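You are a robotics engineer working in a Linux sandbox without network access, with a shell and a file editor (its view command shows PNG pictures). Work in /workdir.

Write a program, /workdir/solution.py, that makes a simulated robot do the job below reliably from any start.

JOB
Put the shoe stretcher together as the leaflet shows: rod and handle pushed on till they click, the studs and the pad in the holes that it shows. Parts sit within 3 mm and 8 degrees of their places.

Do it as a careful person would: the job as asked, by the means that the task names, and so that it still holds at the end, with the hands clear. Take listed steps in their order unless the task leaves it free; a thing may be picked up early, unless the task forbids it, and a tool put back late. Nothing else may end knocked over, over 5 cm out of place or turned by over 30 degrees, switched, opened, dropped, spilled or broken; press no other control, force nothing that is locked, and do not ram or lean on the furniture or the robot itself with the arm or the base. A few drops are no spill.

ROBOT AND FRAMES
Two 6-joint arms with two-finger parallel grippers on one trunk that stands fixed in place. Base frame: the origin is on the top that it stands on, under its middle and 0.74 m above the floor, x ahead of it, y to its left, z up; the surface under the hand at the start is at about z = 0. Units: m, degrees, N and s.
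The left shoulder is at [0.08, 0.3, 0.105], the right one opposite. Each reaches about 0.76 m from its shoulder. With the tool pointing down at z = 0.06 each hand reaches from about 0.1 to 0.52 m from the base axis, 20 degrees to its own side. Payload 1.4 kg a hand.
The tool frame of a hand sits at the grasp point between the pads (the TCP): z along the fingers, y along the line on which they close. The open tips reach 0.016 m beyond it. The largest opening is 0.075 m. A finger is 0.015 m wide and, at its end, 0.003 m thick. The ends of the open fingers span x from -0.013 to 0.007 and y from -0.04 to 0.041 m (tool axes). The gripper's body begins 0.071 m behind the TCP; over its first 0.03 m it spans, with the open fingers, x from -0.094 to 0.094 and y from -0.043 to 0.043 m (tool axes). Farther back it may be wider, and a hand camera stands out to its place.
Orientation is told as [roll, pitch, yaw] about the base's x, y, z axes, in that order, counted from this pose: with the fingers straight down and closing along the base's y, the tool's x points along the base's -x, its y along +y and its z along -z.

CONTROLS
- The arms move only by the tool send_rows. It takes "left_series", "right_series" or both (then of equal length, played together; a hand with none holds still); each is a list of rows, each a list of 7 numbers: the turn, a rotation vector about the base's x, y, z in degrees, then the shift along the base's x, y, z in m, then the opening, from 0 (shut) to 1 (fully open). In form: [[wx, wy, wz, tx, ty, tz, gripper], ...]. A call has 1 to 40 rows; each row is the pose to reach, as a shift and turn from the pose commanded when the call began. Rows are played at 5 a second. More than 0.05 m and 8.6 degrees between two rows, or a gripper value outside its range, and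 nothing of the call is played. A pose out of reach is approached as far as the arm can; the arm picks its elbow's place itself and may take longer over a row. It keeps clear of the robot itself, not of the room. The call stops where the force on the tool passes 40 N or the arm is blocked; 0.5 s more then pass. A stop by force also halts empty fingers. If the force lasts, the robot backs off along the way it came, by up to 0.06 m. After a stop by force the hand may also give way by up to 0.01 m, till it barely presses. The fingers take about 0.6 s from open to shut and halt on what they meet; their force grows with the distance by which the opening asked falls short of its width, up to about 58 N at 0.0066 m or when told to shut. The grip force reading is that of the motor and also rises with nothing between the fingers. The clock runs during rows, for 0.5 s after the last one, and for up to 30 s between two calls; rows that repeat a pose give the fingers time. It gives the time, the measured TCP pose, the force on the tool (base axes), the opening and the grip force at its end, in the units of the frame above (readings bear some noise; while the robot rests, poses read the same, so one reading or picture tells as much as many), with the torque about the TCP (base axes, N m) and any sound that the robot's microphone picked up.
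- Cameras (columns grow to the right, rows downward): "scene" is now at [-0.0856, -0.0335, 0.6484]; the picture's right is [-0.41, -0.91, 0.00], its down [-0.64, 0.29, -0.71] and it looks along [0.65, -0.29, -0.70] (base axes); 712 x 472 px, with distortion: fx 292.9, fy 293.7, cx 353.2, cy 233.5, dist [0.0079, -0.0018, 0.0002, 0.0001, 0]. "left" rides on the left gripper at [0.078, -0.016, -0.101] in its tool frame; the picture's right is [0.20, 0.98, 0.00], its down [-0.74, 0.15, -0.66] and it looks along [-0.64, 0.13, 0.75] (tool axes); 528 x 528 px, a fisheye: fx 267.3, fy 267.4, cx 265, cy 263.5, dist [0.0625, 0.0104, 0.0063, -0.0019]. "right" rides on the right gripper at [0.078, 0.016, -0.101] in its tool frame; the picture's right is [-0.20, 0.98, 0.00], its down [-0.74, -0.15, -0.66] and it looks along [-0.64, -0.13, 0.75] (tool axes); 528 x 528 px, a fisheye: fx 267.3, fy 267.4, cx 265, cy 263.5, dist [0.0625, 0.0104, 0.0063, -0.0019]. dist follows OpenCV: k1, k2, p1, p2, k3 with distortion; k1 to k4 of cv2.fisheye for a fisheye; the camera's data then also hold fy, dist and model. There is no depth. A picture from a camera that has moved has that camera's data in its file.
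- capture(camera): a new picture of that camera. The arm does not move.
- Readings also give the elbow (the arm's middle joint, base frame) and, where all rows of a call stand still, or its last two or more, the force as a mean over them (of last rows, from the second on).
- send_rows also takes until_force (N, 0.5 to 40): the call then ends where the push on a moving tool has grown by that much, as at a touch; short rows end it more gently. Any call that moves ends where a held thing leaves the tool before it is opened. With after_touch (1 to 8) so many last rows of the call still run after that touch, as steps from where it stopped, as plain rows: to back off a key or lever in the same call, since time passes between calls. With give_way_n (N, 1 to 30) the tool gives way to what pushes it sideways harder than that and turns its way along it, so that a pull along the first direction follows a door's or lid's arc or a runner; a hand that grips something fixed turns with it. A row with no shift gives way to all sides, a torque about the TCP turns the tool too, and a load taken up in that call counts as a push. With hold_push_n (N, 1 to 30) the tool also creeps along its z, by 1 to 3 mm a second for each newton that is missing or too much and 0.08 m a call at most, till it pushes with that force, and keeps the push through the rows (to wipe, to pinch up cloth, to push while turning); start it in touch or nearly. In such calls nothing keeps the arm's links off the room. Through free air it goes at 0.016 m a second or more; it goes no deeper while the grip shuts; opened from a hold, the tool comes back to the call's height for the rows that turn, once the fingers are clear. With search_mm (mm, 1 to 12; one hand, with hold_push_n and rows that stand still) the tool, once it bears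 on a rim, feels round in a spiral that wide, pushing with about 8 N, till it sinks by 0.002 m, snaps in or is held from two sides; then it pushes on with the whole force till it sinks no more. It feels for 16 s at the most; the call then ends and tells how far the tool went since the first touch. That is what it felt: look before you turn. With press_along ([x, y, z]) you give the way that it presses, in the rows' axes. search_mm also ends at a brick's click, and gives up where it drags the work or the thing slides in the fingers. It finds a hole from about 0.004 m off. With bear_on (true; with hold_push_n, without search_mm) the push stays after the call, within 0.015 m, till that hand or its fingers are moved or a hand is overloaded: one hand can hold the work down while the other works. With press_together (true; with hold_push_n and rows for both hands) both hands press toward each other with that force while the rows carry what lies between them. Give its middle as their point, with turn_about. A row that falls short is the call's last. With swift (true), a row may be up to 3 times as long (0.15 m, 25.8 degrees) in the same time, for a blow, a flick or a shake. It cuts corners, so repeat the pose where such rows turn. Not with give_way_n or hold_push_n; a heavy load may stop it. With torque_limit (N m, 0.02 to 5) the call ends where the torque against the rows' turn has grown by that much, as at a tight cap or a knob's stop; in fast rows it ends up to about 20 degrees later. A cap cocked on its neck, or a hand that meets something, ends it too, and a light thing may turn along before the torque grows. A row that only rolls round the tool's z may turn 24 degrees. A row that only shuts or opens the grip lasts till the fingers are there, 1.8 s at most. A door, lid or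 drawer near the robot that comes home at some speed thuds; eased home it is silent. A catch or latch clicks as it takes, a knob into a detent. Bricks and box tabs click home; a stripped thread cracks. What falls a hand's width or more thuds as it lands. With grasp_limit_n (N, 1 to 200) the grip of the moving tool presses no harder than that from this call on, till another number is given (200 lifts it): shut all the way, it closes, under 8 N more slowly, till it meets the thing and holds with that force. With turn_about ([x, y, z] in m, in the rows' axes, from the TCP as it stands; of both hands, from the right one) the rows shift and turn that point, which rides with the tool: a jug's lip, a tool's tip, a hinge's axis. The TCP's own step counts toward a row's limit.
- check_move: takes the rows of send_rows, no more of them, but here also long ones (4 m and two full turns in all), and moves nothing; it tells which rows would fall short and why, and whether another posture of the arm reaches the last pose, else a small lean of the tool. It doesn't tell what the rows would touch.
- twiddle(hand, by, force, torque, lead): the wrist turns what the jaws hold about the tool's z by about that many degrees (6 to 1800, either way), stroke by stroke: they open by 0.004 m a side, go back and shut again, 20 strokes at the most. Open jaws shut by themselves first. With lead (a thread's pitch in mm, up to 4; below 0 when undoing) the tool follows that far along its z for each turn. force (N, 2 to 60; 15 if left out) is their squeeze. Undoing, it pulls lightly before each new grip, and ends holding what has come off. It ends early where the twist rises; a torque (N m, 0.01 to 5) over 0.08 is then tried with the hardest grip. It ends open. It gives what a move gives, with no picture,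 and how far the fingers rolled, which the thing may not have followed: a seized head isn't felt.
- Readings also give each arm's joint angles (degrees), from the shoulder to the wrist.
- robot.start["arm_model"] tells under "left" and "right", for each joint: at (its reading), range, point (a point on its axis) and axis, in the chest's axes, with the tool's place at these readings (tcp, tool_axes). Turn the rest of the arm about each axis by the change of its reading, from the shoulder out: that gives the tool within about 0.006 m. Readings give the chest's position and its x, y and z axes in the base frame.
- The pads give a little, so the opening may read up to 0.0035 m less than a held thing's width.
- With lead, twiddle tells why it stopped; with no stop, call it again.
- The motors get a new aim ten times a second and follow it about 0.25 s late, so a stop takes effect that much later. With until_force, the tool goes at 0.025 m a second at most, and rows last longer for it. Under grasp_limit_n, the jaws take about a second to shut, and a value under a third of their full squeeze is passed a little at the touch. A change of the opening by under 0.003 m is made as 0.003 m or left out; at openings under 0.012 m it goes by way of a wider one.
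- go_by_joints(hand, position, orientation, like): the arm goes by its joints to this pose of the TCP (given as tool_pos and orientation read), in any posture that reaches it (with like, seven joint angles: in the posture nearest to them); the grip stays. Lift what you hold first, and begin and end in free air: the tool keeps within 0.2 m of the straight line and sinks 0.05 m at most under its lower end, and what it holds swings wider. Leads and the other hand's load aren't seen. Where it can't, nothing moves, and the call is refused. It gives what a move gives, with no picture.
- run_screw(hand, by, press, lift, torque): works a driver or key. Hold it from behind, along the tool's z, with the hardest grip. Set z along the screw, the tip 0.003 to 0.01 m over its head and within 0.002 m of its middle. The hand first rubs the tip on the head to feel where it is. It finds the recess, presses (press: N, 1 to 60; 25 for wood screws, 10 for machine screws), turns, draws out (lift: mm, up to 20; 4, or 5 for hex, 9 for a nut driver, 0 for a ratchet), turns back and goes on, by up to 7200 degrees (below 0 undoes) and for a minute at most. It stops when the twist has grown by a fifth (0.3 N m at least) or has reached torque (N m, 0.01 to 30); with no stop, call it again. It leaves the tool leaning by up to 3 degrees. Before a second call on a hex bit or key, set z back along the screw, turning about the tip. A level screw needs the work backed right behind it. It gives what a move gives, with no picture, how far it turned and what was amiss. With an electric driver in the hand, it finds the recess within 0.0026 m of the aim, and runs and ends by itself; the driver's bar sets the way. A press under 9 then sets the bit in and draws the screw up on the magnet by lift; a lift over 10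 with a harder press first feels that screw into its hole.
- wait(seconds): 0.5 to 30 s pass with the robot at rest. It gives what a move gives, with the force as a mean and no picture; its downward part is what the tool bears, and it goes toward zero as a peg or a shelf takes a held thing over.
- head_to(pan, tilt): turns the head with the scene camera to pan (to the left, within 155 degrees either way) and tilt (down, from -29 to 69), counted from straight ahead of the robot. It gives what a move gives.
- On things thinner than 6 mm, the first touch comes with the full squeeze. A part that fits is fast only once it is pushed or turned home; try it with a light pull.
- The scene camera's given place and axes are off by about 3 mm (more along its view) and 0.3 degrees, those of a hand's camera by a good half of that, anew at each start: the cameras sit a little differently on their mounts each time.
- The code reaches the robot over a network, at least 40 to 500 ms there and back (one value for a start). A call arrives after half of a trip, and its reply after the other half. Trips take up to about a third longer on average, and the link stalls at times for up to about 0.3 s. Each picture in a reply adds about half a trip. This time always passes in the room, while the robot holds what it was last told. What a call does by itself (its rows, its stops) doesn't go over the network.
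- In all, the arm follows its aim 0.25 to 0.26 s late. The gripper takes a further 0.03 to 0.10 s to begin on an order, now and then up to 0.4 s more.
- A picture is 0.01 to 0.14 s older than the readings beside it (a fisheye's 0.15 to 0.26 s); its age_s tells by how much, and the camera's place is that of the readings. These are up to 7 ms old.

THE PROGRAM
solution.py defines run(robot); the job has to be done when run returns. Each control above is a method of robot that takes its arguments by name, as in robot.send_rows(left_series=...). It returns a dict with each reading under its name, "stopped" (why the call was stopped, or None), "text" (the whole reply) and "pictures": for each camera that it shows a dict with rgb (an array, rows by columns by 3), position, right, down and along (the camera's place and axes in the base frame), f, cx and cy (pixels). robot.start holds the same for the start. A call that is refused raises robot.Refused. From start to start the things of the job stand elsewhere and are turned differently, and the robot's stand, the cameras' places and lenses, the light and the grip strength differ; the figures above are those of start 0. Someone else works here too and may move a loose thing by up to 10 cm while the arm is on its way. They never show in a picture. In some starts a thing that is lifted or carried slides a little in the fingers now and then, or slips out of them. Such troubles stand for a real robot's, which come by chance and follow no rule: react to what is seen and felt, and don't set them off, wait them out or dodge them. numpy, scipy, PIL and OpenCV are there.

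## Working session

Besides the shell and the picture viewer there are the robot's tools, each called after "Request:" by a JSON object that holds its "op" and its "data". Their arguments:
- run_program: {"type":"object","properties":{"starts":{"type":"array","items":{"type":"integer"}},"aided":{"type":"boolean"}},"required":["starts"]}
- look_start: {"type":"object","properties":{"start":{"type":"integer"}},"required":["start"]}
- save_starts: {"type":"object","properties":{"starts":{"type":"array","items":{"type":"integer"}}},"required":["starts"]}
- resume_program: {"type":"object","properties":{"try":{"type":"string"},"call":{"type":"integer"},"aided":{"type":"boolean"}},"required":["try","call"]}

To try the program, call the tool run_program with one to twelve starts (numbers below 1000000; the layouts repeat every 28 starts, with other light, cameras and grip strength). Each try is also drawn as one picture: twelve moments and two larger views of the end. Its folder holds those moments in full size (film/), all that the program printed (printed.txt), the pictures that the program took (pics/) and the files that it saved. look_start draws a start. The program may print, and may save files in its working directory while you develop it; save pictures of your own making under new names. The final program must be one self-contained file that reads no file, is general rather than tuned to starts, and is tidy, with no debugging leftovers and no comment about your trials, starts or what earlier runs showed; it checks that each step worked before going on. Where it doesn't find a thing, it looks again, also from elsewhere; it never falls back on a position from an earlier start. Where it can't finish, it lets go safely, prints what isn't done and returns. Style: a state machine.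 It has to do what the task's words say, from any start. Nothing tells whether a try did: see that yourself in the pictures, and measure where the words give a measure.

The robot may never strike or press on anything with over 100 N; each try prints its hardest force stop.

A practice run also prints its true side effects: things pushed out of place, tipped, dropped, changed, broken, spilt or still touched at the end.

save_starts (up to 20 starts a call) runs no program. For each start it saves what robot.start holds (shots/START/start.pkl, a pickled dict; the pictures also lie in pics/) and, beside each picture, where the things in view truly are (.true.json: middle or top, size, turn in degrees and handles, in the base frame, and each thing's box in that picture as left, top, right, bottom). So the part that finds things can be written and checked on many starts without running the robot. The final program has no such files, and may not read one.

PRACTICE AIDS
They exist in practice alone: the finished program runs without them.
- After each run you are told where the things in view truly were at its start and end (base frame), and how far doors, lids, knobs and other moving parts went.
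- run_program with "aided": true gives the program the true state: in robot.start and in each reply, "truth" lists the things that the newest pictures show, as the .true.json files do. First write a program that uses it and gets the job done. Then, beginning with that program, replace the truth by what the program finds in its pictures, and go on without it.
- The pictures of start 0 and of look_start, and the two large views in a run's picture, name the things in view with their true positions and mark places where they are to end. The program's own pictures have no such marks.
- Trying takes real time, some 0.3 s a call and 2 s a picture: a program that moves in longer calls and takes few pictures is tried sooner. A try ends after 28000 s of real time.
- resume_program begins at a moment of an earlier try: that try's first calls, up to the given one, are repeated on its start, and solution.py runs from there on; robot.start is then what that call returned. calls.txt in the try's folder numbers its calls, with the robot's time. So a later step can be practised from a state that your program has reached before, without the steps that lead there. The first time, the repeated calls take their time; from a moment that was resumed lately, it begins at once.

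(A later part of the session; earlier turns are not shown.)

```bash
cd /workdir && cat src/b_shapes.py src/b2_parts.py; ls runs | tail -8; ls runs/025*/ 
```

```text
# ---------------------------------------------------------------- shapes

class Solid:
    """A convex piece of a thing, given by its corners in millimetres.

    colour: what its outline is matched to (None: it only hides and blocks). roughness: how far the
    model may be off. margin: by how much it is widened where it hides other things. upright: it is
    the bright band on a mirroring rod, which stays on top however the rod is rolled.
    """

    def __init__(self, corners, colour=None, roughness=0.1, margin=0.5, opaque=True, samples=70, blur=0.3,
                 upright=False):
        hull = ConvexHull(np.asarray(corners, float) * MM)
        self.corners = hull.points[hull.vertices]
        self.colour, self.opaque, self.samples, self.blur = colour, opaque, samples, blur
        self.roughness, self.margin, self.upright = roughness * MM, margin * MM, upright
        self.centre = (self.corners.min(0) + self.corners.max(0)) / 2
        self.radius = np.linalg.norm(self.corners - self.centre, axis=1).max()
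        _, first, plane_of = np.unique(np.round(hull.equations, 6) + 0.0, axis=0, return_index=True, return_inverse=True)
        self.planes, plane_of = hull.equations[first], plane_of.ravel()
        self.thickness = max(np.ptp(self.corners, axis=0).min(), np.sort(np.ptp(self.corners, axis=0))[1] / 2)
        edges = [(*np.delete(hull.simplices[i], k), plane_of[i], plane_of[j])
                 for i, row in enumerate(hull.neighbors) for k, j in enumerate(row) if plane_of[i] < plane_of[j]]
        edges = np.array(edges)
        self.edge_ends, self.edge_planes = hull.points[edges[:, :2]], edges[:, 2:]
        gap = np.clip(self.radius / 8, 2.5 * MM, 20 * MM)
        along = np.vstack([np.linspace(a, b, 2 + int(np.linalg.norm(b - a) / gap)) for a, b in self.edge_ends])
        along = along[np.argsort(-np.linalg.norm(along - self.centre, axis=1))]
        self.probes = along[np.unique(np.round(along / gap), axis=0, return_index=True)[1]]

    def clearance(self, points):
        """A lower bound on the points' distances from the solid (below 0: inside)."""
        return (points @ self.planes[:, :3].T + self.planes[:, 3]).max(-1)

    def span(self, eye, rays, margin):
        """The distances at which rays enter and leave the solid."""
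        height = self.planes[:, :3] @ eye + self.planes[:, 3] - margin
        closing = rays @ self.planes[:, :3].T
        distance = -height / np.where(np.abs(closing) < 1e-12, 1e-12, closing)
        entering = closing <= -1e-12
        return np.where(entering, distance, -np.inf).max(1), np.where(entering, np.inf, distance).min(1)

    def outline(self, eye, spacing):
        """Points on the outline as seen from `eye`, `spacing` radians apart, and their outward normals."""
        facing = self.planes[:, :3] @ eye + self.planes[:, 3] > 0
        ends = self.edge_ends[facing[self.edge_planes[:, 0]] != facing[self.edge_planes[:, 1]]] - eye
        if len(ends) == 0:
            return np.zeros((0, 3)), np.zeros((0, 3))
        normals = np.cross(ends[:, 0], ends[:, 1])
        angles = np.arctan2(np.linalg.norm(normals, axis=1), np.einsum("ij,ij->i", ends[:, 0], ends[:, 1]))
        normals = unit(normals) * -np.sign(normals @ (self.centre - eye))[:, None]
        passed = np.cumsum(angles)
        marks = np.arange(spacing / 2, passed[-1], spacing)
        edge = np.searchsorted(passed, marks)
        left = passed[edge] - marks
        weights = np.column_stack([np.sin(left), np.sin(angles[edge] - left)]) / np.linalg.norm(ends[edge], axis=2)
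        weights /= weights.sum(1, keepdims=True)
        return eye + np.einsum("ij,ijk->ik", weights, ends[edge]), normals[edge]


def box(xs, ys, zs):
    return np.array(list(itertools.product(xs, ys, zs)), float)


def lathe(profile, sides=32):
    """Corners of a body turned about x, from (x, radius) pairs."""
    angles = np.arange(sides) * 2 * math.pi / sides
    return np.array([[x, radius * math.cos(a), radius * math.sin(a)] for x, radius in profile for a in angles])


def disc(centre, normal, radius, colour, **options):
    corners = lathe([(0, radius), (0.02, radius)], 20)
    return Solid(carry(frame(normal, np.cross(normal, EY), centre), corners), colour, opaque=False, **options)


# Each part's frame has its origin on the side that goes on first and x along the way it comes off.
# The board's frame lies on the mat, x along the board toward the stretcher's handle, y toward the leaflet.

MAT_HEIGHT, RACK_HEIGHT = 0.009, 0.0073
BOARD_LENGTH, BOARD_WIDTH = 0.6, 0.33
AXIS_HEIGHT = 24  # mm, of the bores in both blocks
UP = frame(EZ, -EX, (0, 0, 0))
HOLES = [(-117.05, 17, 2.23), (-117.05, -17, 2.23), (-92.05, 17, 5.64), (-92.05, -17, 5.64),
         (-67.05, 17, 9.41), (-67.05, -17, 9.41), (-40.05, 0, 14.98)]


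def board_solids():
    return [Solid(box((-292, 292), (-156.8, 156.8), (-0.02, 0)), "mat", opaque=False, samples=200, blur=0.15),
            Solid(box((-300, 300), (-165, 165), (-9, -0.1)), margin=0)]


def rack_solids():
    posts = [(-260.5, -30), (-212.5, -30), (-164.5, -30), (-235.5, 30)]
    cradles = [(-47, -9.3, 12.5, 24), (42, -9.3, 12.5, 24), (125, -9.2, 16, 19), (146, -9.2, 16, 19),
               (229, 15, 13, 20), (244, 15, 13, 17)]  # x, y, half width, height
    return ([Solid(box((-285, 285), (-60, 60), (7.29, 7.31)), "lit wood", opaque=False, samples=160, blur=0.15),
             Solid(box((-285, 285), (-60, 60), (0, 7.2)), margin=0)]
            + [Solid(carry(shift(x, y, 0) @ UP, lathe([(7, 9), (23.3, 9)], 12)), margin=0) for x, y in posts]
            + [Solid(box((x - 4, x + 4), (y + sign * half, y + sign * (half - 7)), (7, top)))
               for x, y, half, top in cradles for sign in (1, -1)])


def leaflet_solids():
    face = np.vstack([box((-210, 210), (-96.5, -93), (0,)), box((-210, 210), (56, 59.5), (265,))])
    stand = np.vstack([box((-208, 208), (-93, 96.5), (0,)), box((-208, 208), (59.5,), (262,))])
    return [Solid(face, "white", roughness=1.5, margin=5), Solid(stand, "white", samples=0)]


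def toe_solids():
    """Its cross-sections are halves of rounded boxes: (x, half width, height)."""
    sections = [(-152, 2.85, 10.44), (-149, 12.18, 15.96), (-142, 20.11, 20.96), (-130, 28.07, 25.23),
                (-112, 35, 28.35), (-90, 38.61, 31.14), (-66, 38.68, 34.5), (-35, 32.22, 40.91), (-2, 25.6, 44.15)]
    angles = np.linspace(0, math.pi, 17)
    across, up = np.sign(np.cos(angles)) * np.abs(np.cos(angles)) ** 0.517, np.abs(np.sin(angles)) ** 0.517
    rings = [np.column_stack([np.full(17, x), half * across, height * up - AXIS_HEIGHT]) for x, half, height in sections]
    return ([Solid(np.vstack(half), "beech", roughness=0.4, blur=0.4) for half in (rings[:6], rings[5:])]
            + [Solid(lathe([(-2, 8.5), (0, 8.5)]), "brass", opaque=False, roughness=0.2)]
            + [disc(np.array(hole), (-0.15, hole[1] * 0.005, 1), 2.55, "hole", blur=1.0) for hole in HOLES])


def heel_solids():
    outline = [(0.7, 24.87), (2, 25.66), (30, 26.15), (38, 25.17), (44, 22.81), (49, 19.13), (52, 14.36), (53.8, 7.32)]
    levels = [(0, 1), (3.35, 0), (43, 0), (46, 3.23)]  # height, and how far its edges are rounded off there
    corners = [[27.25 + (x - 27.25) * (1 - inset / 27), sign * y * (1 - inset / 26), z - AXIS_HEIGHT]
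               for x, y in outline for sign in (1, -1) for z, inset in levels]
    return ([Solid(corners, "beech", roughness=0.3, samples=120)]
            + [Solid(lathe([(x, 9.07), (x + 0.45, 9.07)]), "brass", opaque=False) for x in (0, 53.9)])


def rod_solids():
    band = lathe([(0, 1), (143, 1)], 16) * [1, 3.8, 2.9] + [0, 0, 1.1]
    return [Solid(band, "steel", roughness=0.3, samples=120, blur=1.0, upright=True),
            Solid(lathe([(20.55, 7.78), (26.5, 7.78)]), "brass"), Solid(lathe([(0, 4), (143, 4)], 12))]


def handle_solids():
    bar = lathe([(-26.3, 4.7), (-25.3, 5.7), (25.3, 5.7), (26.3, 4.7)], 20)
    return [Solid(lathe([(0, 8.86), (32.6, 8.86)]), "red"), Solid(carry(frame(EY, EZ, (25.75, 0, 0)), bar), "red")]


def button_solids(colour, *head):
    return [Solid(lathe(head), colour), Solid(lathe([(-13, 2.3), (0, 2.3)], 12), colour, roughness=0.2)]


SHAPES = {
    "board": board_solids(), "rack": rack_solids(), "leaflet": leaflet_solids(), "toe": toe_solids(),
    "heel": heel_solids(), "rod": rod_solids(), "spacer": [Solid(lathe([(0, 11.8), (39.5, 11.8)]), "black")],
    "handle": handle_solids(),
    **{name: button_solids("white in shade", (0, 7.96), (6.08, 7.96), (9.11, 6.94), (10.74, 2.93))
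       for name in ("stud1", "stud2", "stud3")},
    "pad": button_solids("blue", (0, 13.72), (7.29, 13.72), (10.17, 10.83), (11.8, 5)),
}


def finger_solids(sign):
    tip = np.vstack([box((6.23, -5.69), (0, 2.75), (15.35,)), box((6.3, -31.69), (0.79, 8.02), (-14,))])
    root = np.vstack([box((6.4, -31.8), (0.69, 8.12), (-13,)), box((7, -62), (0, 26), (-50,)),
                      box((7, -88), (0, 26), (-72,))])
    return [Solid(tip * [1, sign, 1], "finger", margin=1), Solid(root * [1, sign, 1], "finger", margin=2, samples=0)]


FINGERS = {sign: finger_solids(sign) for sign in (1, -1)}
PALM = Solid(box((7, -90), (-46, 46), (-61, -95)), margin=2)
NECK = Solid(carry(shift(-44, 0, 0) @ UP, lathe([(-200, 31), (-90, 31)], 12)), margin=2)
CAMERA_BLOCK = Solid(box((-11.5, 11.5), (-11.5, 11.5), (-24, 0)), margin=3)
LIMBS = [Solid(lathe([(-40, radius), (length / MM + 40, radius)], 8), margin=10)
         for length, radius in ((0.105, 50), (UPPER_ARM, 50), (FOREARM, 45), (WRIST, 45))]
HAND_CAMERA = {side: frame((0.203 * sign, 0.979, 0), (-0.643, 0.133 * sign, 0.754), (0.078, -0.016 * sign, -0.101))
               for side, sign in (("left", 1), ("right", -1))}
TABLE = Solid(box((-1000, 1500), (-1500, 1500), (-50, 0)))
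STAND = [Solid(carry(UP, lathe([(0, 60), (700, 60)], 12)), margin=10),
         *[Solid(box((25, 96), (200 * sign, 400 * sign), (0, 8))) for sign in (1, -1)]]


def part_solids(name, pose):
    return [(solid, righted(pose) if solid.upright else pose) for solid in SHAPES[name]]


def hand_solids(side, opening):
    """The gripper's solids with their poses in the tool's frame."""
    result = [(solid, shift(0, sign * opening / 2, 0)) for sign in (1, -1) for solid in FINGERS[sign]]
    return result + [(PALM, np.eye(4)), (NECK, np.eye(4)), (CAMERA_BLOCK, HAND_CAMERA[side])]


def arm_solids(chain):
    points = [chain.points[0] * [1, 1, 0], *chain.points[1:5]]
    return [(solid, frame(unit(b - a), chain.axes[1], a)) for solid, a, b in zip(LIMBS, points, points[1:])]
024_start4
024_start7
025_start1
025_start13
025_start20
025_start25
025_start4
025_start7
runs/025_start1/:
calls.txt
ck000_SURVEY.pkl
ck011_CHOOSE.pkl
ck011_FIND.pkl
ck014_CHOOSE.pkl
ck014_MAKE_ROOM.pkl
ck014_PLAN.pkl
ck028_TAKE.pkl
ck040_LINE_UP.pkl
ck048_ENGAGE.pkl
ck050_SEAT.pkl
ck062_LET_GO.pkl
ck065_CHECK.pkl
ck066_CHOOSE.pkl
ck066_MAKE_ROOM.pkl
ck066_PLAN.pkl
ck066_TAKE.pkl
ck078_LINE_UP.pkl
ck087_ENGAGE.pkl
ck089_SEAT.pkl
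ck098_LET_GO.pkl
ck100_CHECK.pkl
ck101_CHOOSE.pkl
ck101_MAKE_ROOM.pkl
ck101_PLAN.pkl
ck101_TAKE.pkl
ck113_MAKE_ROOM.pkl
ck113_PLAN.pkl
ck113_PUT_DOWN.pkl
ck121_CHOOSE.pkl
ck121_MAKE_ROOM.pkl
ck121_PLAN.pkl
ck121_TAKE.pkl
ck134_CHOOSE.pkl
ck134_LINE_UP.pkl
ck134_MAKE_ROOM.pkl
ck134_PLAN.pkl
ck134_PUT_DOWN.pkl
ck134_RECOVER.pkl
ck142_CHOOSE.pkl
ck142_MAKE_ROOM.pkl
ck142_PLAN.pkl
ck142_TAKE.pkl
ck154_LINE_UP.pkl
ck165_ENGAGE.pkl
ck167_SEAT.pkl
ck174_LET_GO.pkl
ck176_CHECK.pkl
ck177_CHOOSE.pkl
ck177_MAKE_ROOM.pkl
ck177_PLAN.pkl
ck177_TAKE.pkl
ck191_LINE_UP.pkl
ck200_ENGAGE.pkl
ck202_SEAT.pkl
ck212_LET_GO.pkl
ck214_CHECK.pkl
ck215_CHOOSE.pkl
ck215_MAKE_ROOM.pkl
ck215_PLAN.pkl
ck219_TAKE.pkl
ck232_LINE_UP.pkl
ck243_ENGAGE.pkl
ck245_SEAT.pkl
ck248_LET_GO.pkl
ck250_CHECK.pkl
ck251_CHOOSE.pkl
ck251_MAKE_ROOM.pkl
ck251_PLAN.pkl
ck251_TAKE.pkl
ck263_LINE_UP.pkl
ck269_ENGAGE.pkl
ck274_LINE_UP.pkl
ck279_ENGAGE.pkl
ck284_LINE_UP.pkl
ck291_ENGAGE.pkl
ck296_LINE_UP.pkl
ck305_ENGAGE.pkl
ck310_SEAT.pkl
ck313_LET_GO.pkl
ck315_CHECK.pkl
ck316_CHOOSE.pkl
ck316_MAKE_ROOM.pkl
ck316_PLAN.pkl
ck316_TAKE.pkl
ck328_LINE_UP.pkl
ck336_ENGAGE.pkl
ck338_SEAT.pkl
ck341_LET_GO.pkl
ck343_CHECK.pkl
ck344_CHOOSE.pkl
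ck344_MAKE_ROOM.pkl
ck344_PLAN.pkl
ck344_TAKE.pkl
ck357_LINE_UP.pkl
ck366_ENGAGE.pkl
ck368_SEAT.pkl
ck371_LET_GO.pkl
ck373_CHECK.pkl
ck374_CHOOSE.pkl
ck374_INSPECT.pkl
ck382_CHOOSE.pkl
ck382_MAKE_ROOM.pkl
ck382_PLAN.pkl
ck382_RECOVER.pkl
ck395_TAKE.pkl
ck405_SEAT.pkl
ck408_LET_GO.pkl
ck410_CHECK.pkl
ck411_CHOOSE.pkl
ck411_INSPECT.pkl
ck422_CHOOSE.pkl
ck422_MAKE_ROOM.pkl
ck422_PLAN.pkl
ck422_RECOVER.pkl
ck435_TAKE.pkl
ck445_SEAT.pkl
ck448_LET_GO.pkl
ck450_CHECK.pkl
ck451_CHOOSE.pkl
ck451_INSPECT.pkl
ck462_RECOVER.pkl
film
film.png
o001.jpg
o002.jpg
o003.jpg
o004.jpg
o005.jpg
o006.jpg
o007.jpg
o008.jpg
o009.jpg
o010.jpg
o011.jpg
o012.jpg
o013.jpg
o014.jpg
o015.jpg
o016.jpg
o017.jpg
o018.jpg
o019.jpg
o020.jpg
o021.jpg
o022.jpg
o023.jpg
o024.jpg
o025.jpg
o026.jpg
o027.jpg
o028.jpg
o029.jpg
o030.jpg
o031.jpg
o032.jpg
o033.jpg
o034.jpg
o035.jpg
o036.jpg
o037.jpg
o038.jpg
o039.jpg
o040.jpg
o041.jpg
o042.jpg
o043.jpg
o044.jpg
o045.jpg
o046.jpg
o047.jpg
o048.jpg
o049.jpg
o050.jpg
o051.jpg
o052.jpg
o053.jpg
o054.jpg
o055.jpg
o056.jpg
o057.jpg
o058.jpg
o059.jpg
o060.jpg
o061.jpg
o062.jpg
o063.jpg
o064.jpg
o065.jpg
o066.jpg
o067.jpg
o068.jpg
o069.jpg
o070.jpg
o071.jpg
o072.jpg
o073.jpg
o074.jpg
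o075.jpg
o076.jpg
o077.jpg
o078.jpg
o079.jpg
o080.jpg
o081.jpg
o082.jpg
o083.jpg
o084.jpg
o085.jpg
o086.jpg
o087.jpg
o088.jpg
o089.jpg
o090.jpg
o091.jpg
o092.jpg
o093.jpg
o094.jpg
o095.jpg
o096.jpg
o097.jpg
o098.jpg
o099.jpg
o100.jpg
o101.jpg
o102.jpg
o103.jpg
o104.jpg
o105.jpg
o106.jpg
o107.jpg
o108.jpg
o109.jpg
o110.jpg
o111.jpg
o112.jpg
o113.jpg
o114.jpg
o115.jpg
o116.jpg
o117.jpg
o118.jpg
o119.jpg
o120.jpg
o121.jpg
o122.jpg
o123.jpg
o124.jpg
o125.jpg
o126.jpg
o127.jpg
o128.jpg
o129.jpg
o130.jpg
o131.jpg
o132.jpg
o133.jpg
o134.jpg
o135.jpg
o136.jpg
o137.jpg
o138.jpg
o139.jpg
o140.jpg
o141.jpg
o142.jpg
o143.jpg
o144.jpg
o145.jpg
o146.jpg
o147.jpg
o148.jpg
o149.jpg
o150.jpg
o151.jpg
o152.jpg
o153.jpg
o154.jpg
o155.jpg
o156.jpg
o157.jpg
o158.jpg
o159.jpg
o160.jpg
o161.jpg
o162.jpg
o163.jpg
o164.jpg
o165.jpg
o166.jpg
o167.jpg
o168.jpg
o169.jpg
o170.jpg
o171.jpg
o172.jpg
o173.jpg
o174.jpg
o175.jpg
o176.jpg
o177.jpg
o178.jpg
o179.jpg
o180.jpg
o181.jpg
o182.jpg
p001.pkl
p002.pkl
p003.pkl
p004.pkl
p005.pkl
p006.pkl
p007.pkl
p008.pkl
p009.pkl
p010.pkl
p011.pkl
p012.pkl
p013.pkl
p014.pkl
p015.pkl
p016.pkl
p017.pkl
p018.pkl
p019.pkl
p020.pkl
p021.pkl
p022.pkl
p023.pkl
p024.pkl
p025.pkl
p026.pkl
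p027.pkl
p028.pkl
p029.pkl
p030.pkl
p031.pkl
p032.pkl
p033.pkl
p034.pkl
p035.pkl
p036.pkl
p037.pkl
p038.pkl
p039.pkl
p040.pkl
p041.pkl
p042.pkl
p043.pkl
p044.pkl
p045.pkl
p046.pkl
p047.pkl
p048.pkl
p049.pkl
p050.pkl
p051.pkl
p052.pkl
p053.pkl
p054.pkl
p055.pkl
p056.pkl
p057.pkl
p058.pkl
p059.pkl
p060.pkl
p061.pkl
p062.pkl
p063.pkl
p064.pkl
p065.pkl
p066.pkl
p067.pkl
p068.pkl
p069.pkl
p070.pkl
p071.pkl
p072.pkl
p073.pkl
p074.pkl
p075.pkl
p076.pkl
p077.pkl
p078.pkl
p079.pkl
p080.pkl
p081.pkl
p082.pkl
p083.pkl
p084.pkl
p085.pkl
p086.pkl
p087.pkl
p088.pkl
p089.pkl
p090.pkl
p091.pkl
p092.pkl
p093.pkl
p094.pkl
p095.pkl
p096.pkl
p097.pkl
p098.pkl
p099.pkl
p100.pkl
p101.pkl
p102.pkl
p103.pkl
p104.pkl
p105.pkl
p106.pkl
p107.pkl
p108.pkl
p109.pkl
p110.pkl
p111.pkl
p112.pkl
p113.pkl
p114.pkl
p115.pkl
p116.pkl
p117.pkl
p118.pkl
p119.pkl
p120.pkl
p121.pkl
p122.pkl
p123.pkl
p124.pkl
p125.pkl
p126.pkl
p127.pkl
p128.pkl
p129.pkl
p130.pkl
p131.pkl
p132.pkl
p133.pkl
p134.pkl
p135.pkl
p136.pkl
p137.pkl
p138.pkl
p139.pkl
p140.pkl
p141.pkl
p142.pkl
p143.pkl
p144.pkl
p145.pkl
p146.pkl
p147.pkl
p148.pkl
p149.pkl
p150.pkl
p151.pkl
p152.pkl
p153.pkl
p154.pkl
p155.pkl
p156.pkl
p157.pkl
p158.pkl
p159.pkl
p160.pkl
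p161.pkl
p162.pkl
p163.pkl
p164.pkl
p165.pkl
p166.pkl
p167.pkl
p168.pkl
p169.pkl
p170.pkl
p171.pkl
p172.pkl
p173.pkl
p174.pkl
p175.pkl
p176.pkl
p177.pkl
p178.pkl
p179.pkl
p180.pkl
p181.pkl
p182.pkl
pics
printed.txt
solution.py

runs/025_start13/:
calls.txt
ck000_SURVEY.pkl
ck011_CHOOSE.pkl
ck011_FIND.pkl
ck014_CHOOSE.pkl
ck014_MAKE_ROOM.pkl
ck014_PLAN.pkl
ck028_TAKE.pkl
ck040_LINE_UP.pkl
ck047_ENGAGE.pkl
ck049_SEAT.pkl
ck057_LET_GO.pkl
ck060_CHECK.pkl
ck061_CHOOSE.pkl
ck061_MAKE_ROOM.pkl
ck061_PLAN.pkl
ck061_TAKE.pkl
ck073_LINE_UP.pkl
ck084_ENGAGE.pkl
ck086_SEAT.pkl
ck095_LET_GO.pkl
ck097_CHECK.pkl
ck098_CHOOSE.pkl
ck098_MAKE_ROOM.pkl
ck098_PLAN.pkl
ck098_TAKE.pkl
ck114_MAKE_ROOM.pkl
ck114_PLAN.pkl
ck114_PUT_DOWN.pkl
ck122_CHOOSE.pkl
ck122_MAKE_ROOM.pkl
ck122_PLAN.pkl
ck122_TAKE.pkl
ck140_LINE_UP.pkl
ck153_ENGAGE.pkl
ck155_SEAT.pkl
ck162_LET_GO.pkl
ck164_CHECK.pkl
ck165_CHOOSE.pkl
ck165_MAKE_ROOM.pkl
ck165_PLAN.pkl
ck165_TAKE.pkl
ck177_LINE_UP.pkl
ck184_ENGAGE.pkl
ck186_SEAT.pkl
ck195_LET_GO.pkl
ck197_CHECK.pkl
ck198_CHOOSE.pkl
ck198_MAKE_ROOM.pkl
ck198_PLAN.pkl
ck202_TAKE.pkl
ck214_LINE_UP.pkl
ck220_ENGAGE.pkl
ck222_SEAT.pkl
ck225_LET_GO.pkl
ck227_CHECK.pkl
ck228_CHOOSE.pkl
ck228_MAKE_ROOM.pkl
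ck228_PLAN.pkl
ck228_TAKE.pkl
ck240_LINE_UP.pkl
ck246_ENGAGE.pkl
ck248_SEAT.pkl
ck251_LET_GO.pkl
ck253_CHECK.pkl
ck254_CHOOSE.pkl
ck254_MAKE_ROOM.pkl
ck254_PLAN.pkl
ck254_TAKE.pkl
ck266_LINE_UP.pkl
ck272_ENGAGE.pkl
ck274_SEAT.pkl
ck277_LET_GO.pkl
ck279_CHECK.pkl
ck280_CHOOSE.pkl
ck280_MAKE_ROOM.pkl
ck280_PLAN.pkl
ck280_TAKE.pkl
ck292_LINE_UP.pkl
ck298_ENGAGE.pkl
ck300_SEAT.pkl
ck303_LET_GO.pkl
ck305_CHECK.pkl
ck306_CHOOSE.pkl
ck306_INSPECT.pkl
ck310_CHOOSE.pkl
ck310_MAKE_ROOM.pkl
ck310_PLAN.pkl
ck310_RECOVER.pkl
ck324_TAKE.pkl
ck334_SEAT.pkl
ck337_LET_GO.pkl
ck339_CHECK.pkl
ck340_CHOOSE.pkl
ck340_INSPECT.pkl
ck346_CHOOSE.pkl
ck346_MAKE_ROOM.pkl
ck346_PLAN.pkl
ck346_RECOVER.pkl
ck359_TAKE.pkl
ck369_SEAT.pkl
ck372_LET_GO.pkl
ck374_CHECK.pkl
ck375_CHOOSE.pkl
ck375_INSPECT.pkl
ck381_CHOOSE.pkl
ck381_MAKE_ROOM.pkl
ck381_PLAN.pkl
ck381_RECOVER.pkl
ck394_TAKE.pkl
ck404_SEAT.pkl
ck407_LET_GO.pkl
ck409_CHECK.pkl
ck410_CHOOSE.pkl
ck410_INSPECT.pkl
ck416_CHOOSE.pkl
ck416_MAKE_ROOM.pkl
ck416_PLAN.pkl
ck416_RECOVER.pkl
ck429_TAKE.pkl
ck439_SEAT.pkl
ck442_LET_GO.pkl
ck444_CHECK.pkl
ck445_CHOOSE.pkl
ck445_INSPECT.pkl
ck451_CHOOSE.pkl
ck451_MAKE_ROOM.pkl
ck451_PLAN.pkl
ck451_RECOVER.pkl
ck464_TAKE.pkl
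ck474_SEAT.pkl
ck477_LET_GO.pkl
ck479_CHECK.pkl
ck480_CHOOSE.pkl
ck480_INSPECT.pkl
ck486_RECOVER.pkl
film
film.png
o001.jpg
o002.jpg
o003.jpg
o004.jpg
o005.jpg
o006.jpg
o007.jpg
o008.jpg
o009.jpg
o010.jpg
o011.jpg
o012.jpg
o013.jpg
o014.jpg
o015.jpg
o016.jpg
o017.jpg
o018.jpg
o019.jpg
o020.jpg
o021.jpg
o022.jpg
o023.jpg
o024.jpg
o025.jpg
o026.jpg
o027.jpg
o028.jpg
o029.jpg
o030.jpg
o031.jpg
o032.jpg
o033.jpg
o034.jpg
o035.jpg
o036.jpg
o037.jpg
o038.jpg
o039.jpg
o040.jpg
o041.jpg
o042.jpg
o043.jpg
o044.jpg
o045.jpg
o046.jpg
o047.jpg
o048.jpg
o049.jpg
o050.jpg
o051.jpg
o052.jpg
o053.jpg
o054.jpg
o055.jpg
o056.jpg
o057.jpg
o058.jpg
o059.jpg
o060.jpg
o061.jpg
o062.jpg
o063.jpg
o064.jpg
o065.jpg
o066.jpg
o067.jpg
o068.jpg
o069.jpg
o070.jpg
o071.jpg
o072.jpg
o073.jpg
o074.jpg
o075.jpg
o076.jpg
o077.jpg
o078.jpg
o079.jpg
o080.jpg
o081.jpg
o082.jpg
o083.jpg
o084.jpg
o085.jpg
o086.jpg
o087.jpg
o088.jpg
o089.jpg
o090.jpg
o091.jpg
o092.jpg
o093.jpg
o094.jpg
o095.jpg
o096.jpg
o097.jpg
o098.jpg
o099.jpg
o100.jpg
o101.jpg
o102.jpg
o103.jpg
o104.jpg
o105.jpg
o106.jpg
o107.jpg
o108.jpg
o109.jpg
o110.jpg
o111.jpg
o112.jpg
o113.jpg
o114.jpg
o115.jpg
o116.jpg
o117.jpg
o118.jpg
o119.jpg
o120.jpg
o121.jpg
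o122.jpg
o123.jpg
o124.jpg
o125.jpg
o126.jpg
o127.jpg
o128.jpg
o129.jpg
o130.jpg
o131.jpg
o132.jpg
o133.jpg
o134.jpg
o135.jpg
o136.jpg
o137.jpg
o138.jpg
o139.jpg
o140.jpg
o141.jpg
o142.jpg
o143.jpg
o144.jpg
o145.jpg
o146.jpg
o147.jpg
o148.jpg
o149.jpg
o150.jpg
o151.jpg
o152.jpg
o153.jpg
o154.jpg
o155.jpg
o156.jpg
o157.jpg
o158.jpg
o159.jpg
o160.jpg
o161.jpg
o162.jpg
o163.jpg
o164.jpg
o165.jpg
o166.jpg
o167.jpg
o168.jpg
o169.jpg
o170.jpg
o171.jpg
o172.jpg
o173.jpg
o174.jpg
o175.jpg
o176.jpg
o177.jpg
o178.jpg
o179.jpg
o180.jpg
o181.jpg
o182.jpg
o183.jpg
o184.jpg
o185.jpg
o186.jpg
o187.jpg
o188.jpg
o189.jpg
o190.jpg
o191.jpg
o192.jpg
p001.pkl
p002.pkl
p003.pkl
p004.pkl
p005.pkl
p006.pkl
p007.pkl
p008.pkl
p009.pkl
p010.pkl
p011.pkl
p012.pkl
p013.pkl
p014.pkl
p015.pkl
p016.pkl
p017.pkl
p018.pkl
p019.pkl
p020.pkl
p021.pkl
p022.pkl
p023.pkl
p024.pkl
p025.pkl
p026.pkl
p027.pkl
p028.pkl
p029.pkl
p030.pkl
p031.pkl
p032.pkl
p033.pkl
p034.pkl
p035.pkl
p036.pkl
p037.pkl
p038.pkl
p039.pkl
p040.pkl
p041.pkl
p042.pkl
p043.pkl
p044.pkl
p045.pkl
p046.pkl
p047.pkl
p048.pkl
p049.pkl
p050.pkl
p051.pkl
p052.pkl
p053.pkl
p054.pkl
p055.pkl
p056.pkl
p057.pkl
p058.pkl
p059.pkl
p060.pkl
p061.pkl
p062.pkl
p063.pkl
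p064.pkl
p065.pkl
p066.pkl
p067.pkl
p068.pkl
p069.pkl
p070.pkl
p071.pkl
p072.pkl
p073.pkl
p074.pkl
p075.pkl
p076.pkl
p077.pkl
p078.pkl
p079.pkl
p080.pkl
p081.pkl
p082.pkl
p083.pkl
p084.pkl
p085.pkl
p086.pkl
p087.pkl
p088.pkl
p089.pkl
p090.pkl
p091.pkl
p092.pkl
p093.pkl
p094.pkl
p095.pkl
p096.pkl
p097.pkl
p098.pkl
p099.pkl
p100.pkl
p101.pkl
p102.pkl
p103.pkl
p104.pkl
p105.pkl
p106.pkl
p107.pkl
p108.pkl
p109.pkl
p110.pkl
p111.pkl
p112.pkl
p113.pkl
p114.pkl
p115.pkl
p116.pkl
p117.pkl
p118.pkl
p119.pkl
p120.pkl
p121.pkl
p122.pkl
p123.pkl
p124.pkl
p125.pkl
p126.pkl
p127.pkl
p128.pkl
p129.pkl
p130.pkl
p131.pkl
p132.pkl
p133.pkl
p134.pkl
p135.pkl
p136.pkl
p137.pkl
p138.pkl
p139.pkl
p140.pkl
p141.pkl
p142.pkl
p143.pkl
p144.pkl
p145.pkl
p146.pkl
p147.pkl
p148.pkl
p149.pkl
p150.pkl
p151.pkl
p152.pkl
p153.pkl
p154.pkl
p155.pkl
p156.pkl
p157.pkl
p158.pkl
p159.pkl
p160.pkl
p161.pkl
p162.pkl
p163.pkl
p164.pkl
p165.pkl
p166.pkl
p167.pkl
p168.pkl
p169.pkl
p170.pkl
p171.pkl
p172.pkl
p173.pkl
p174.pkl
p175.pkl
p176.pkl
p177.pkl
p178.pkl
p179.pkl
p180.pkl
p181.pkl
p182.pkl
p183.pkl
p184.pkl
p185.pkl
p186.pkl
p187.pkl
p188.pkl
p189.pkl
p190.pkl
p191.pkl
p192.pkl
pics
printed.txt
solution.py

runs/025_start20/:
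calls.txt
ck000_SURVEY.pkl
ck011_CHOOSE.pkl
ck011_FIND.pkl
ck015_CHOOSE.pkl
ck015_MAKE_ROOM.pkl
ck015_PLAN.pkl
ck027_TAKE.pkl
ck042_LINE_UP.pkl
ck056_ENGAGE.pkl
ck058_SEAT.pkl
ck067_CHOOSE.pkl
ck067_LINE_UP.pkl
ck067_MAKE_ROOM.pkl
ck067_PLAN.pkl
ck067_RECOVER.pkl
ck070_CHOOSE.pkl
ck070_PLAN.pkl
ck070_RECOVER.pkl
film
film.png
o001.jpg
o002.jpg
o003.jpg
o004.jpg
o005.jpg
o006.jpg
o007.jpg
o008.jpg
o009.jpg
o010.jpg
o011.jpg
o012.jpg
o013.jpg
o014.jpg
o015.jpg
o016.jpg
o017.jpg
o018.jpg
o019.jpg
o020.jpg
o021.jpg
o022.jpg
o023.jpg
o024.jpg
o025.jpg
o026.jpg
o027.jpg
p001.pkl
p002.pkl
p003.pkl
p004.pkl
p005.pkl
p006.pkl
p007.pkl
p008.pkl
p009.pkl
p010.pkl
p011.pkl
p012.pkl
p013.pkl
p014.pkl
p015.pkl
p016.pkl
p017.pkl
p018.pkl
p019.pkl
p020.pkl
p021.pkl
p022.pkl
p023.pkl
p024.pkl
p025.pkl
p026.pkl
p027.pkl
pics
printed.txt
solution.py

runs/025_start25/:
calls.txt
ck000_SURVEY.pkl
ck011_CHOOSE.pkl
ck011_FIND.pkl
ck017_CHOOSE.pkl
ck017_MAKE_ROOM.pkl
ck017_PLAN.pkl
ck029_TAKE.pkl
ck042_LINE_UP.pkl
ck049_ENGAGE.pkl
ck051_SEAT.pkl
ck056_RECOVER.pkl
ck056_SEAT.pkl
ck057_LET_GO.pkl
ck057_RECOVER.pkl
ck060_CHECK.pkl
ck061_RECOVER.pkl
ck062_RECOVER.pkl
ck063_RECOVER.pkl
ck064_RECOVER.pkl
film
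film.png
o001.jpg
o002.jpg
o003.jpg
o004.jpg
o005.jpg
o006.jpg
o007.jpg
o008.jpg
o009.jpg
o010.jpg
o011.jpg
o012.jpg
o013.jpg
o014.jpg
o015.jpg
o016.jpg
o017.jpg
o018.jpg
o019.jpg
o020.jpg
o021.jpg
o022.jpg
o023.jpg
o024.jpg
o025.jpg
p001.pkl
p002.pkl
p003.pkl
p004.pkl
p005.pkl
p006.pkl
p007.pkl
p008.pkl
p009.pkl
p010.pkl
p011.pkl
p012.pkl
p013.pkl
p014.pkl
p015.pkl
p016.pkl
p017.pkl
p018.pkl
p019.pkl
p020.pkl
p021.pkl
p022.pkl
p023.pkl
p024.pkl
p025.pkl
pics
printed.txt
solution.py

runs/025_start4/:
calls.txt
ck000_SURVEY.pkl
ck012_CHOOSE.pkl
ck012_FIND.pkl
ck016_CHOOSE.pkl
ck016_DRAW_BOARD.pkl
ck049_CHOOSE.pkl
ck049_MAKE_ROOM.pkl
ck049_PLAN.pkl
ck062_TAKE.pkl
ck075_LINE_UP.pkl
ck088_ENGAGE.pkl
ck090_SEAT.pkl
ck094_RECOVER.pkl
ck094_SEAT.pkl
ck095_LET_GO.pkl
ck095_RECOVER.pkl
ck098_CHECK.pkl
ck099_RECOVER.pkl
ck100_RECOVER.pkl
ck101_RECOVER.pkl
ck102_RECOVER.pkl
film
film.png
o001.jpg
o002.jpg
o003.jpg
o004.jpg
o005.jpg
o006.jpg
o007.jpg
o008.jpg
o009.jpg
o010.jpg
o011.jpg
o012.jpg
o013.jpg
o014.jpg
o015.jpg
o016.jpg
o017.jpg
o018.jpg
o019.jpg
o020.jpg
o021.jpg
o022.jpg
o023.jpg
o024.jpg
o025.jpg
o026.jpg
o027.jpg
o028.jpg
o029.jpg
o030.jpg
o031.jpg
o032.jpg
o033.jpg
p001.pkl
p002.pkl
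p003.pkl
p004.pkl
p005.pkl
p006.pkl
p007.pkl
p008.pkl
p009.pkl
p010.pkl
p011.pkl
p012.pkl
p013.pkl
p014.pkl
p015.pkl
p016.pkl
p017.pkl
p018.pkl
p019.pkl
p020.pkl
p021.pkl
p022.pkl
p023.pkl
p024.pkl
p025.pkl
p026.pkl
p027.pkl
p028.pkl
p029.pkl
p030.pkl
p031.pkl
p032.pkl
p033.pkl
pics
printed.txt
solution.py

runs/025_start7/:
calls.txt
ck000_SURVEY.pkl
ck012_CHOOSE.pkl
ck012_FIND.pkl
ck020_CHOOSE.pkl
ck020_DRAW_BOARD.pkl
ck057_CHOOSE.pkl
ck057_MAKE_ROOM.pkl
ck057_PLAN.pkl
ck070_TAKE.pkl
ck082_LINE_UP.pkl
ck089_ENGAGE.pkl
ck091_SEAT.pkl
ck098_RECOVER.pkl
ck098_SEAT.pkl
ck099_LET_GO.pkl
ck099_RECOVER.pkl
ck102_CHECK.pkl
ck103_RECOVER.pkl
ck104_CHOOSE.pkl
ck104_MAKE_ROOM.pkl
ck104_PLAN.pkl
ck104_TAKE.pkl
ck116_SEAT.pkl
ck123_CHOOSE.pkl
ck123_LINE_UP.pkl
ck123_MAKE_ROOM.pkl
ck123_PLAN.pkl
ck123_RECOVER.pkl
ck126_CHOOSE.pkl
ck126_PLAN.pkl
ck126_RECOVER.pkl
film
film.png
o001.jpg
o002.jpg
o003.jpg
o004.jpg
o005.jpg
o006.jpg
o007.jpg
o008.jpg
o009.jpg
o010.jpg
o011.jpg
o012.jpg
o013.jpg
o014.jpg
o015.jpg
o016.jpg
o017.jpg
o018.jpg
o019.jpg
o020.jpg
o021.jpg
o022.jpg
o023.jpg
o024.jpg
o025.jpg
o026.jpg
o027.jpg
o028.jpg
o029.jpg
o030.jpg
o031.jpg
o032.jpg
o033.jpg
o034.jpg
o035.jpg
o036.jpg
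o037.jpg
o038.jpg
o039.jpg
o040.jpg
p001.pkl
p002.pkl
p003.pkl
p004.pkl
p005.pkl
p006.pkl
p007.pkl
p008.pkl
p009.pkl
p010.pkl
p011.pkl
p012.pkl
p013.pkl
p014.pkl
p015.pkl
p016.pkl
p017.pkl
p018.pkl
p019.pkl
p020.pkl
p021.pkl
p022.pkl
p023.pkl
p024.pkl
p025.pkl
p026.pkl
p027.pkl
p028.pkl
p029.pkl
p030.pkl
p031.pkl
p032.pkl
p033.pkl
p034.pkl
p035.pkl
p036.pkl
p037.pkl
p038.pkl
p039.pkl
p040.pkl
pics
printed.txt
solution.py
```

```bash
cd /workdir && for s in 4 7 20 25; do echo "== $s"; awk '/^PLAN rod/{c++} c==1' runs/025_start$s/printed.txt | grep -A3 'plan cost' | head -4 | cut -c1-170; grep -n -A16 '^SEAT rod' runs/025_start$s/printed.txt | head -20 | sed -e 's/ bias\[.*//' -e 's/toe err\[[^]]*\]//' | cut -c1-330; done
```

```text
== 4
   plan cost 2.7
      right c 0.0 g 0.0 [80.  0.  0.] tilt 10 q [37 34 77 58  7 33] at [-85.6 -99.4] yaw -0
      right c 2.7 g 0.0 [80.  0.  0.] tilt 18 q [46 47 59 55 -3 45] at [-88.5  40.1] yaw -0
MAKE_ROOM rod [call 49, 106 s, clock 102]
66:SEAT rod [call 90, 244 s, clock 196]
67-  look 32 [92] r rod 0.95/75 | rod err[0.2 -1. -1.3]  off[1.8 -0.3 -1.5] tilt[0.3 0.1] toe@[-66.9 38. ] -1.9
68-   exert r 6deg [-5.5  0.3 -0.2] F [ 0.8 -4.5 -3.3] l 4deg [ 1.  -0.6  0.4] F [-4.5  0.4  6.2]
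69-   [94] send_rows !! left hand out of reach, approached as far as the arm can: row 2 (row 2: the arm would meet the other arm; short by 0.007 m and 2.0 degrees)
70-  TROUBLE a move ended early: out of reach
71-RECOVER rod [call 94, 258 s, clock 203]
72:SEAT rod [call 94, 258 s, clock 203]
73-   [95] send_rows !! left hand out of reach, approached as far as the arm can: row 1 (row 1: the arm would meet the other arm; short by 0.021 m and 4.0 degrees)
74-  TROUBLE a move ended early: out of reach
75-RECOVER rod [call 95, 259 s, clock 204]
76-LET_GO rod [call 95, 259 s, clock 204]
77-   [96] send_rows !! stopped in row 2 (left hand): the held thing left the tool; the commanded pose is now the measured one
78-CHECK rod [call 98, 266 s, clock 208]
79-  look 33 [99] r rod 0.98/92 | rod err[0.2 -1.2 2. ]  off[2.7 -0.1 -0. ] tilt[-0.1 -0. ] toe@[-64.8 37. ] -2.8
80-  TROUBLE the rod has not gone home
81-RECOVER rod [call 99, 267 s, clock 208]
82-   [100] send_rows !! right hand out of reach, approached as far as the arm can: row 1 (row 1: the arm would meet the other arm; short by 0.008 m and 0.0 degrees)
83-  TROUBLE a move ended early: out of reach
84-RECOVER rod [call 100, 268 s, clock 209]
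85-   [101] send_rows !! right hand out of reach, approached as far as the arm can: row 1 (row 1: the arm would meet the other arm; short by 0.012 m and 0.0 degrees)
== 7
   plan cost 1.4
      right c 0.1 g 0.0 [80.  0.  0.] tilt 20 q [38 23 95 47 15 42] at [-85.2 -99.4] yaw -0
      right c 1.3 g 0.0 [80.  0.  0.] tilt 25 q [47 36 78 42  8 54] at [-88.1  40.2] yaw 0
MAKE_ROOM rod [call 57, 155 s, clock 136]
72:SEAT rod [call 91, 272 s, clock 229]
73-  look 33 [93] r rod 0.93/46 | rod err[5.2 0.5 -1.7]  off[2.4 -0.5 -1.1] tilt[0. 0.3] toe@[-67.5 37.6] -0.7
74-   exert r 5deg [-6.3  2.3 -0.5] F [ 6.2  1.7 -1.6] l 2deg [ 1.8 -0.7  0. ] F [-3.7  1.3  6.8]
75-   exert r 8deg [-1.9 -0.4 -1. ] F [ 7.4  1.9 -0.4] l 4deg [ 0.2 -0.4  0. ] F [-6.4 -0.2  6.7]
76-   exert r 10deg [-1.6 -0.3  0.5] F [ 9.3 -1.6 -2. ] l 6deg [ 0.3 -0.8  0.2] F [-9.4  0.1  7.7]
77-   exert r 13deg [-1.4  0.4 -0.1] F [12.4  0.5 -0.9] l 8deg [ 0.3 -0.2 -0.1] F [-12.4  -0.    9.7]
78-   [98] send_rows !! right hand out of reach, approached as far as the arm can: row 2 (row 2: the arm would meet the other arm; short by 0.01 m and 2.0 degrees)
79-  TROUBLE a move ended early: out of reach
80-RECOVER rod [call 98, 294 s, clock 241]
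81:SEAT rod [call 98, 294 s, clock 241]
82-   [99] send_rows !! left hand out of reach, approached as far as the arm can: row 1 (row 1: the arm would meet the other arm; short by 0.015 m and 3.0 degrees)
83-  TROUBLE a move ended early: out of reach
84-RECOVER rod [call 99, 296 s, clock 242]
85-LET_GO rod [call 99, 296 s, clock 242]
86-   [100] send_rows !! stopped in row 1 (left hand): the held thing left the tool; the commanded pose is now the measured one
87-CHECK rod [call 102, 302 s, clock 247]
88-   followed toe [ 0.   0.   0.3 10.4 -1.1 -0. ]
89-  look 34 [103] r rod 1.00/20 | rod err[2. 0.5 2. ]  off[-0. -0.1 -0. ] tilt[-0.1 -0. ] toe@[-56.6 32.6] -2.3
90-  TROUBLE the rod has not gone home
91-RECOVER rod [call 103, 304 s, clock 247]
== 20
   plan cost 3.1
      right c 0.0 g 0.0 [80.  0.  0.] tilt 10 q [35 36 74 64  5 32] at [-85.9 -99.7] yaw -0
      right c 3.1 g 0.0 [80.  0.  0.] tilt 31 q [ 40  39  77  38 -16  44] at [-88.4  39.8] yaw 0
MAKE_ROOM rod [call 15, 41 s, clock 38]
44:SEAT rod [call 58, 196 s, clock 141]
45-  look 26 [60] r rod 0.92/76 | rod err[7.7 0.9 -1.4]  off[1.6 -0. -1.6] tilt[0.2 0.1] toe@[-68. 38.6] -1.2
46-   exert r 6deg [-3.6 -0.2  0. ] F [ 6.8  0.6 -1.6] l 4deg [ 1.7 -0.3  0.1] F [-5.2  0.8  5.2]
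47-   exert r 9deg [-4.4 -0.1 -0.6] F [ 7.9  1.7 -1.8] l 6deg [-3.2 -0.5 -0.1] F [-7.2 -0.1  7.4]
48-   exert r 12deg [-1.5 -0.3  0.1] F [ 8.7 -1.2 -1.8] l 8deg [ 0.9 -0.5  0.2] F [-10.  -1.   7.]
49-   exert r 14deg [-1.  -0.3 -0.4] F [12.9 -0.8 -0.7] l 11deg [ 0.4 -0.4 -0.1] F [-12.8  -1.4   8.7]
50-   exert r 17deg [-1.6 -0.3 -0.3] F [17.5  1.9 -1.1] l 13deg [ 0.4 -0.2 -0.4] F [-16.3  -0.9   9.3]
51-   exert r 20deg [-1.4 -0.3 -0.4] F [17.2 -2.4 -1.3] l 15deg [ 0.5 -0.3 -0.1] F [-19.1   0.1  11.5]
52-   [67] send_rows !! heard: snap | stopped in row 3 (left hand): the arm was blocked (hand on something outside); the commanded pose is now the measured one
53-  TROUBLE a move ended early: stopped in row 3 (left hand): the arm was blocked (hand on something outside); the commanded pose is now the measured one
54-RECOVER rod [call 67, 225 s, clock 155]
55-CHOOSE rod [call 67, 225 s, clock 155]
56-PLAN rod [call 67, 225 s, clock 155]
57-   plan cost 3.9
58-      right c 0.0 g 0.0 [80.  0.  0.] tilt 31 q [ 41  39  78  38 -14  45] at [-87.5  41.8] yaw -1
59-      right c 2.9 g 0.0 [80.  0.  0.] tilt 32 q [ 40  38  78  38 -15  45] at [-88.6  39. ] yaw -1
60-MAKE_ROOM rod [call 67, 225 s, clock 155]
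== 25
   plan cost 3.1
      right c 0.0 g 0.0 [80.  0.  0.] tilt 10 q [35 36 75 64  6 36] at [-86.  -99.8] yaw -0
      right c 3.1 g 0.0 [80.  0.  0.] tilt 31 q [ 40  38  78  38 -15  48] at [-88.4  39.6] yaw 0
MAKE_ROOM rod [call 17, 58 s, clock 52]
43:SEAT rod [call 51, 173 s, clock 138]
44-  look 24 [53] r rod 0.86/77 LOST['heel'] | rod err[10.1 -0.1 -1.9]  off[1.8 -0.1 -1.7] tilt[0.3 -0.2] toe@[-68.5 38.5] -0.9
45-   exert r 6deg [-3.8  0.  -0.4] F [ 6.  -0.6 -2.2] l 4deg [ 1.6 -0.3  0.1] F [-4.7  1.   6.4]
46-   exert r 9deg [-1.8 -1.4 -0.4] F [ 7.4 -0.2 -2. ] l 6deg [ 0.5 -0.2  0. ] F [-6.1 -0.4  6.8]
47-   [56] send_rows !! left hand out of reach, approached as far as the arm can: row 2 (row 2: the arm would meet the other arm; short by 0.005 m and 1.0 degrees)
48-  TROUBLE a move ended early: out of reach
49-RECOVER rod [call 56, 192 s, clock 148]
50:SEAT rod [call 56, 192 s, clock 148]
51-   [57] send_rows !! left hand out of reach, approached as far as the arm can: row 1 (row 1: the arm would meet the other arm; short by 0.021 m and 4.0 degrees)
52-  TROUBLE a move ended early: out of reach
53-RECOVER rod [call 57, 194 s, clock 149]
54-LET_GO rod [call 57, 194 s, clock 149]
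55-   [58] send_rows !! stopped in row 2 (left hand): the held thing left the tool; the commanded pose is now the measured one
56-CHECK rod [call 60, 201 s, clock 155]
57-  look 25 [61] r board 0.71/156 rod 0.96/79 LOST['heel'] | rod err[9.4 -1.8 1.8]  off[2.3 -0.2 -0.1] tilt[-0.2 -0.1] toe@[-63.7 37.5] -1.9
58-  TROUBLE the rod has not gone home
59-RECOVER rod [call 61, 203 s, clock 155]
60-   [62] send_rows !! right hand out of reach, approached as far as the arm can: row 1 (row 1: the arm would meet the other arm; short by 0.008 m and 0.0 degrees)
61-  TROUBLE a move ended early: out of reach
62-RECOVER rod [call 62, 204 s, clock 157]
```

```bash
cd /workdir && cat dev/ck.py; sed -n 1,30p dev/t40.py; ls runs/025_start4/film | head -20; cat > dev/t43.py <<'EOF'
import sys
exec(open('/workdir/dev/ck.py').read())
EOF
```

```text
exec(open('/workdir/dev/load.py').read())
exec(open('/workdir/dev/hooks.py').read())
class Dummy:
    start={};Refused=Exception
def job_at(run,name):
    f=sorted(glob.glob(rundir(run)+'/ck%s*.pkl'%name))[-1]
    return restored(Dummy(),f)
# why is there no room: t40 start part table [PULL]
exec(open('dev/t19.py').read().split("if __name__")[0])
def blame(w,side,tool,opening,ignore,extra=()):
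    q=w.joints_for(side,tool)
    if joint_room(q).min()<JOINT_MARGIN: return 'joint%d'%joint_room(q).argmin(),-1
    own=[(n,s,tool@p) for n,(s,p) in zip(['tip','root','tip','root','palm','neck','cam'],hand_solids(side,opening))]+[('limb',s,p) for s,p in arm_solids(w.true_chain(side,q))[2:]]
    oth=[(n,s,p) for n,s,p in w.placed_solids() if s.opaque and n not in ignore+(side,side+' arm',OTHER[side],OTHER[side]+' arm')]+[('fix',s,np.eye(4)) for s in (TABLE,*STAND)]+[('holder',s,p) for s,p in extra]
    r=min((min(s2.clearance(carry(inverse(p2)@p,s.probes)).min(),s.clearance(carry(inverse(p)@p2,s2.probes)).min())-s.margin-s2.margin,n+'-'+n2) for n,s,p in own for n2,s2,p2 in oth)
    return r[1],r[0]
if __name__=='__main__':
  s=int(sys.argv[1]);n=sys.argv[2]
  w=truth_world(s);b=w.bodies['board'];b.local=b.local@shift(-float(os.environ.get('PULL',0)),0,0)
  for k in PARTS:
    if k==n: break
    w.place(k,'toe',PARTS[k].seat,[0]*6)
  p=Planner(w,n);tb=getattr(p,sys.argv[3])
  print(s,n,'forks',[k for k in SIDES if p.forks[k] is not None],'heel yaw',heading(w.pose('heel')[:3,0])/DEG,w.pose('heel')[:2,3])
  for k in np.argsort(tb.costs.ravel())[:int(os.environ.get('N',8))]:
    i,j=np.unravel_index(k,tb.costs.shape)
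    if not np.isfinite(tb.costs[i,j]): break
    side,g=tb.holds[j];tools=tb.sweep(tb.poses[i]@g.tool)
    q=w.joints_for(side,tools[0]);lean=lean_for(w,side,q,-p.seat[:3,0],p.seat[:3,3])
    Fmax=max([f for f in range(0,60) if bearable(q,f*lean)],default=0)
    print(side,'%.1f'%tb.costs[i,j],g.point/MM,describe(w,side,tools[0]),'Fmax',Fmax,['%s %.0f'%(a,b/MM) for a,b in [blame(w,side,t,g.opening(0.016),(n,),p.holder_solids(side)) for t in tools]])
00_0s.png
01_11s.png
02_29s.png
03_36s.png
04_59s.png
05_77s.png
06_94s.png
07_110s.png
08_137s.png
09_156s.png
10_190s.png
11_211s.png
```

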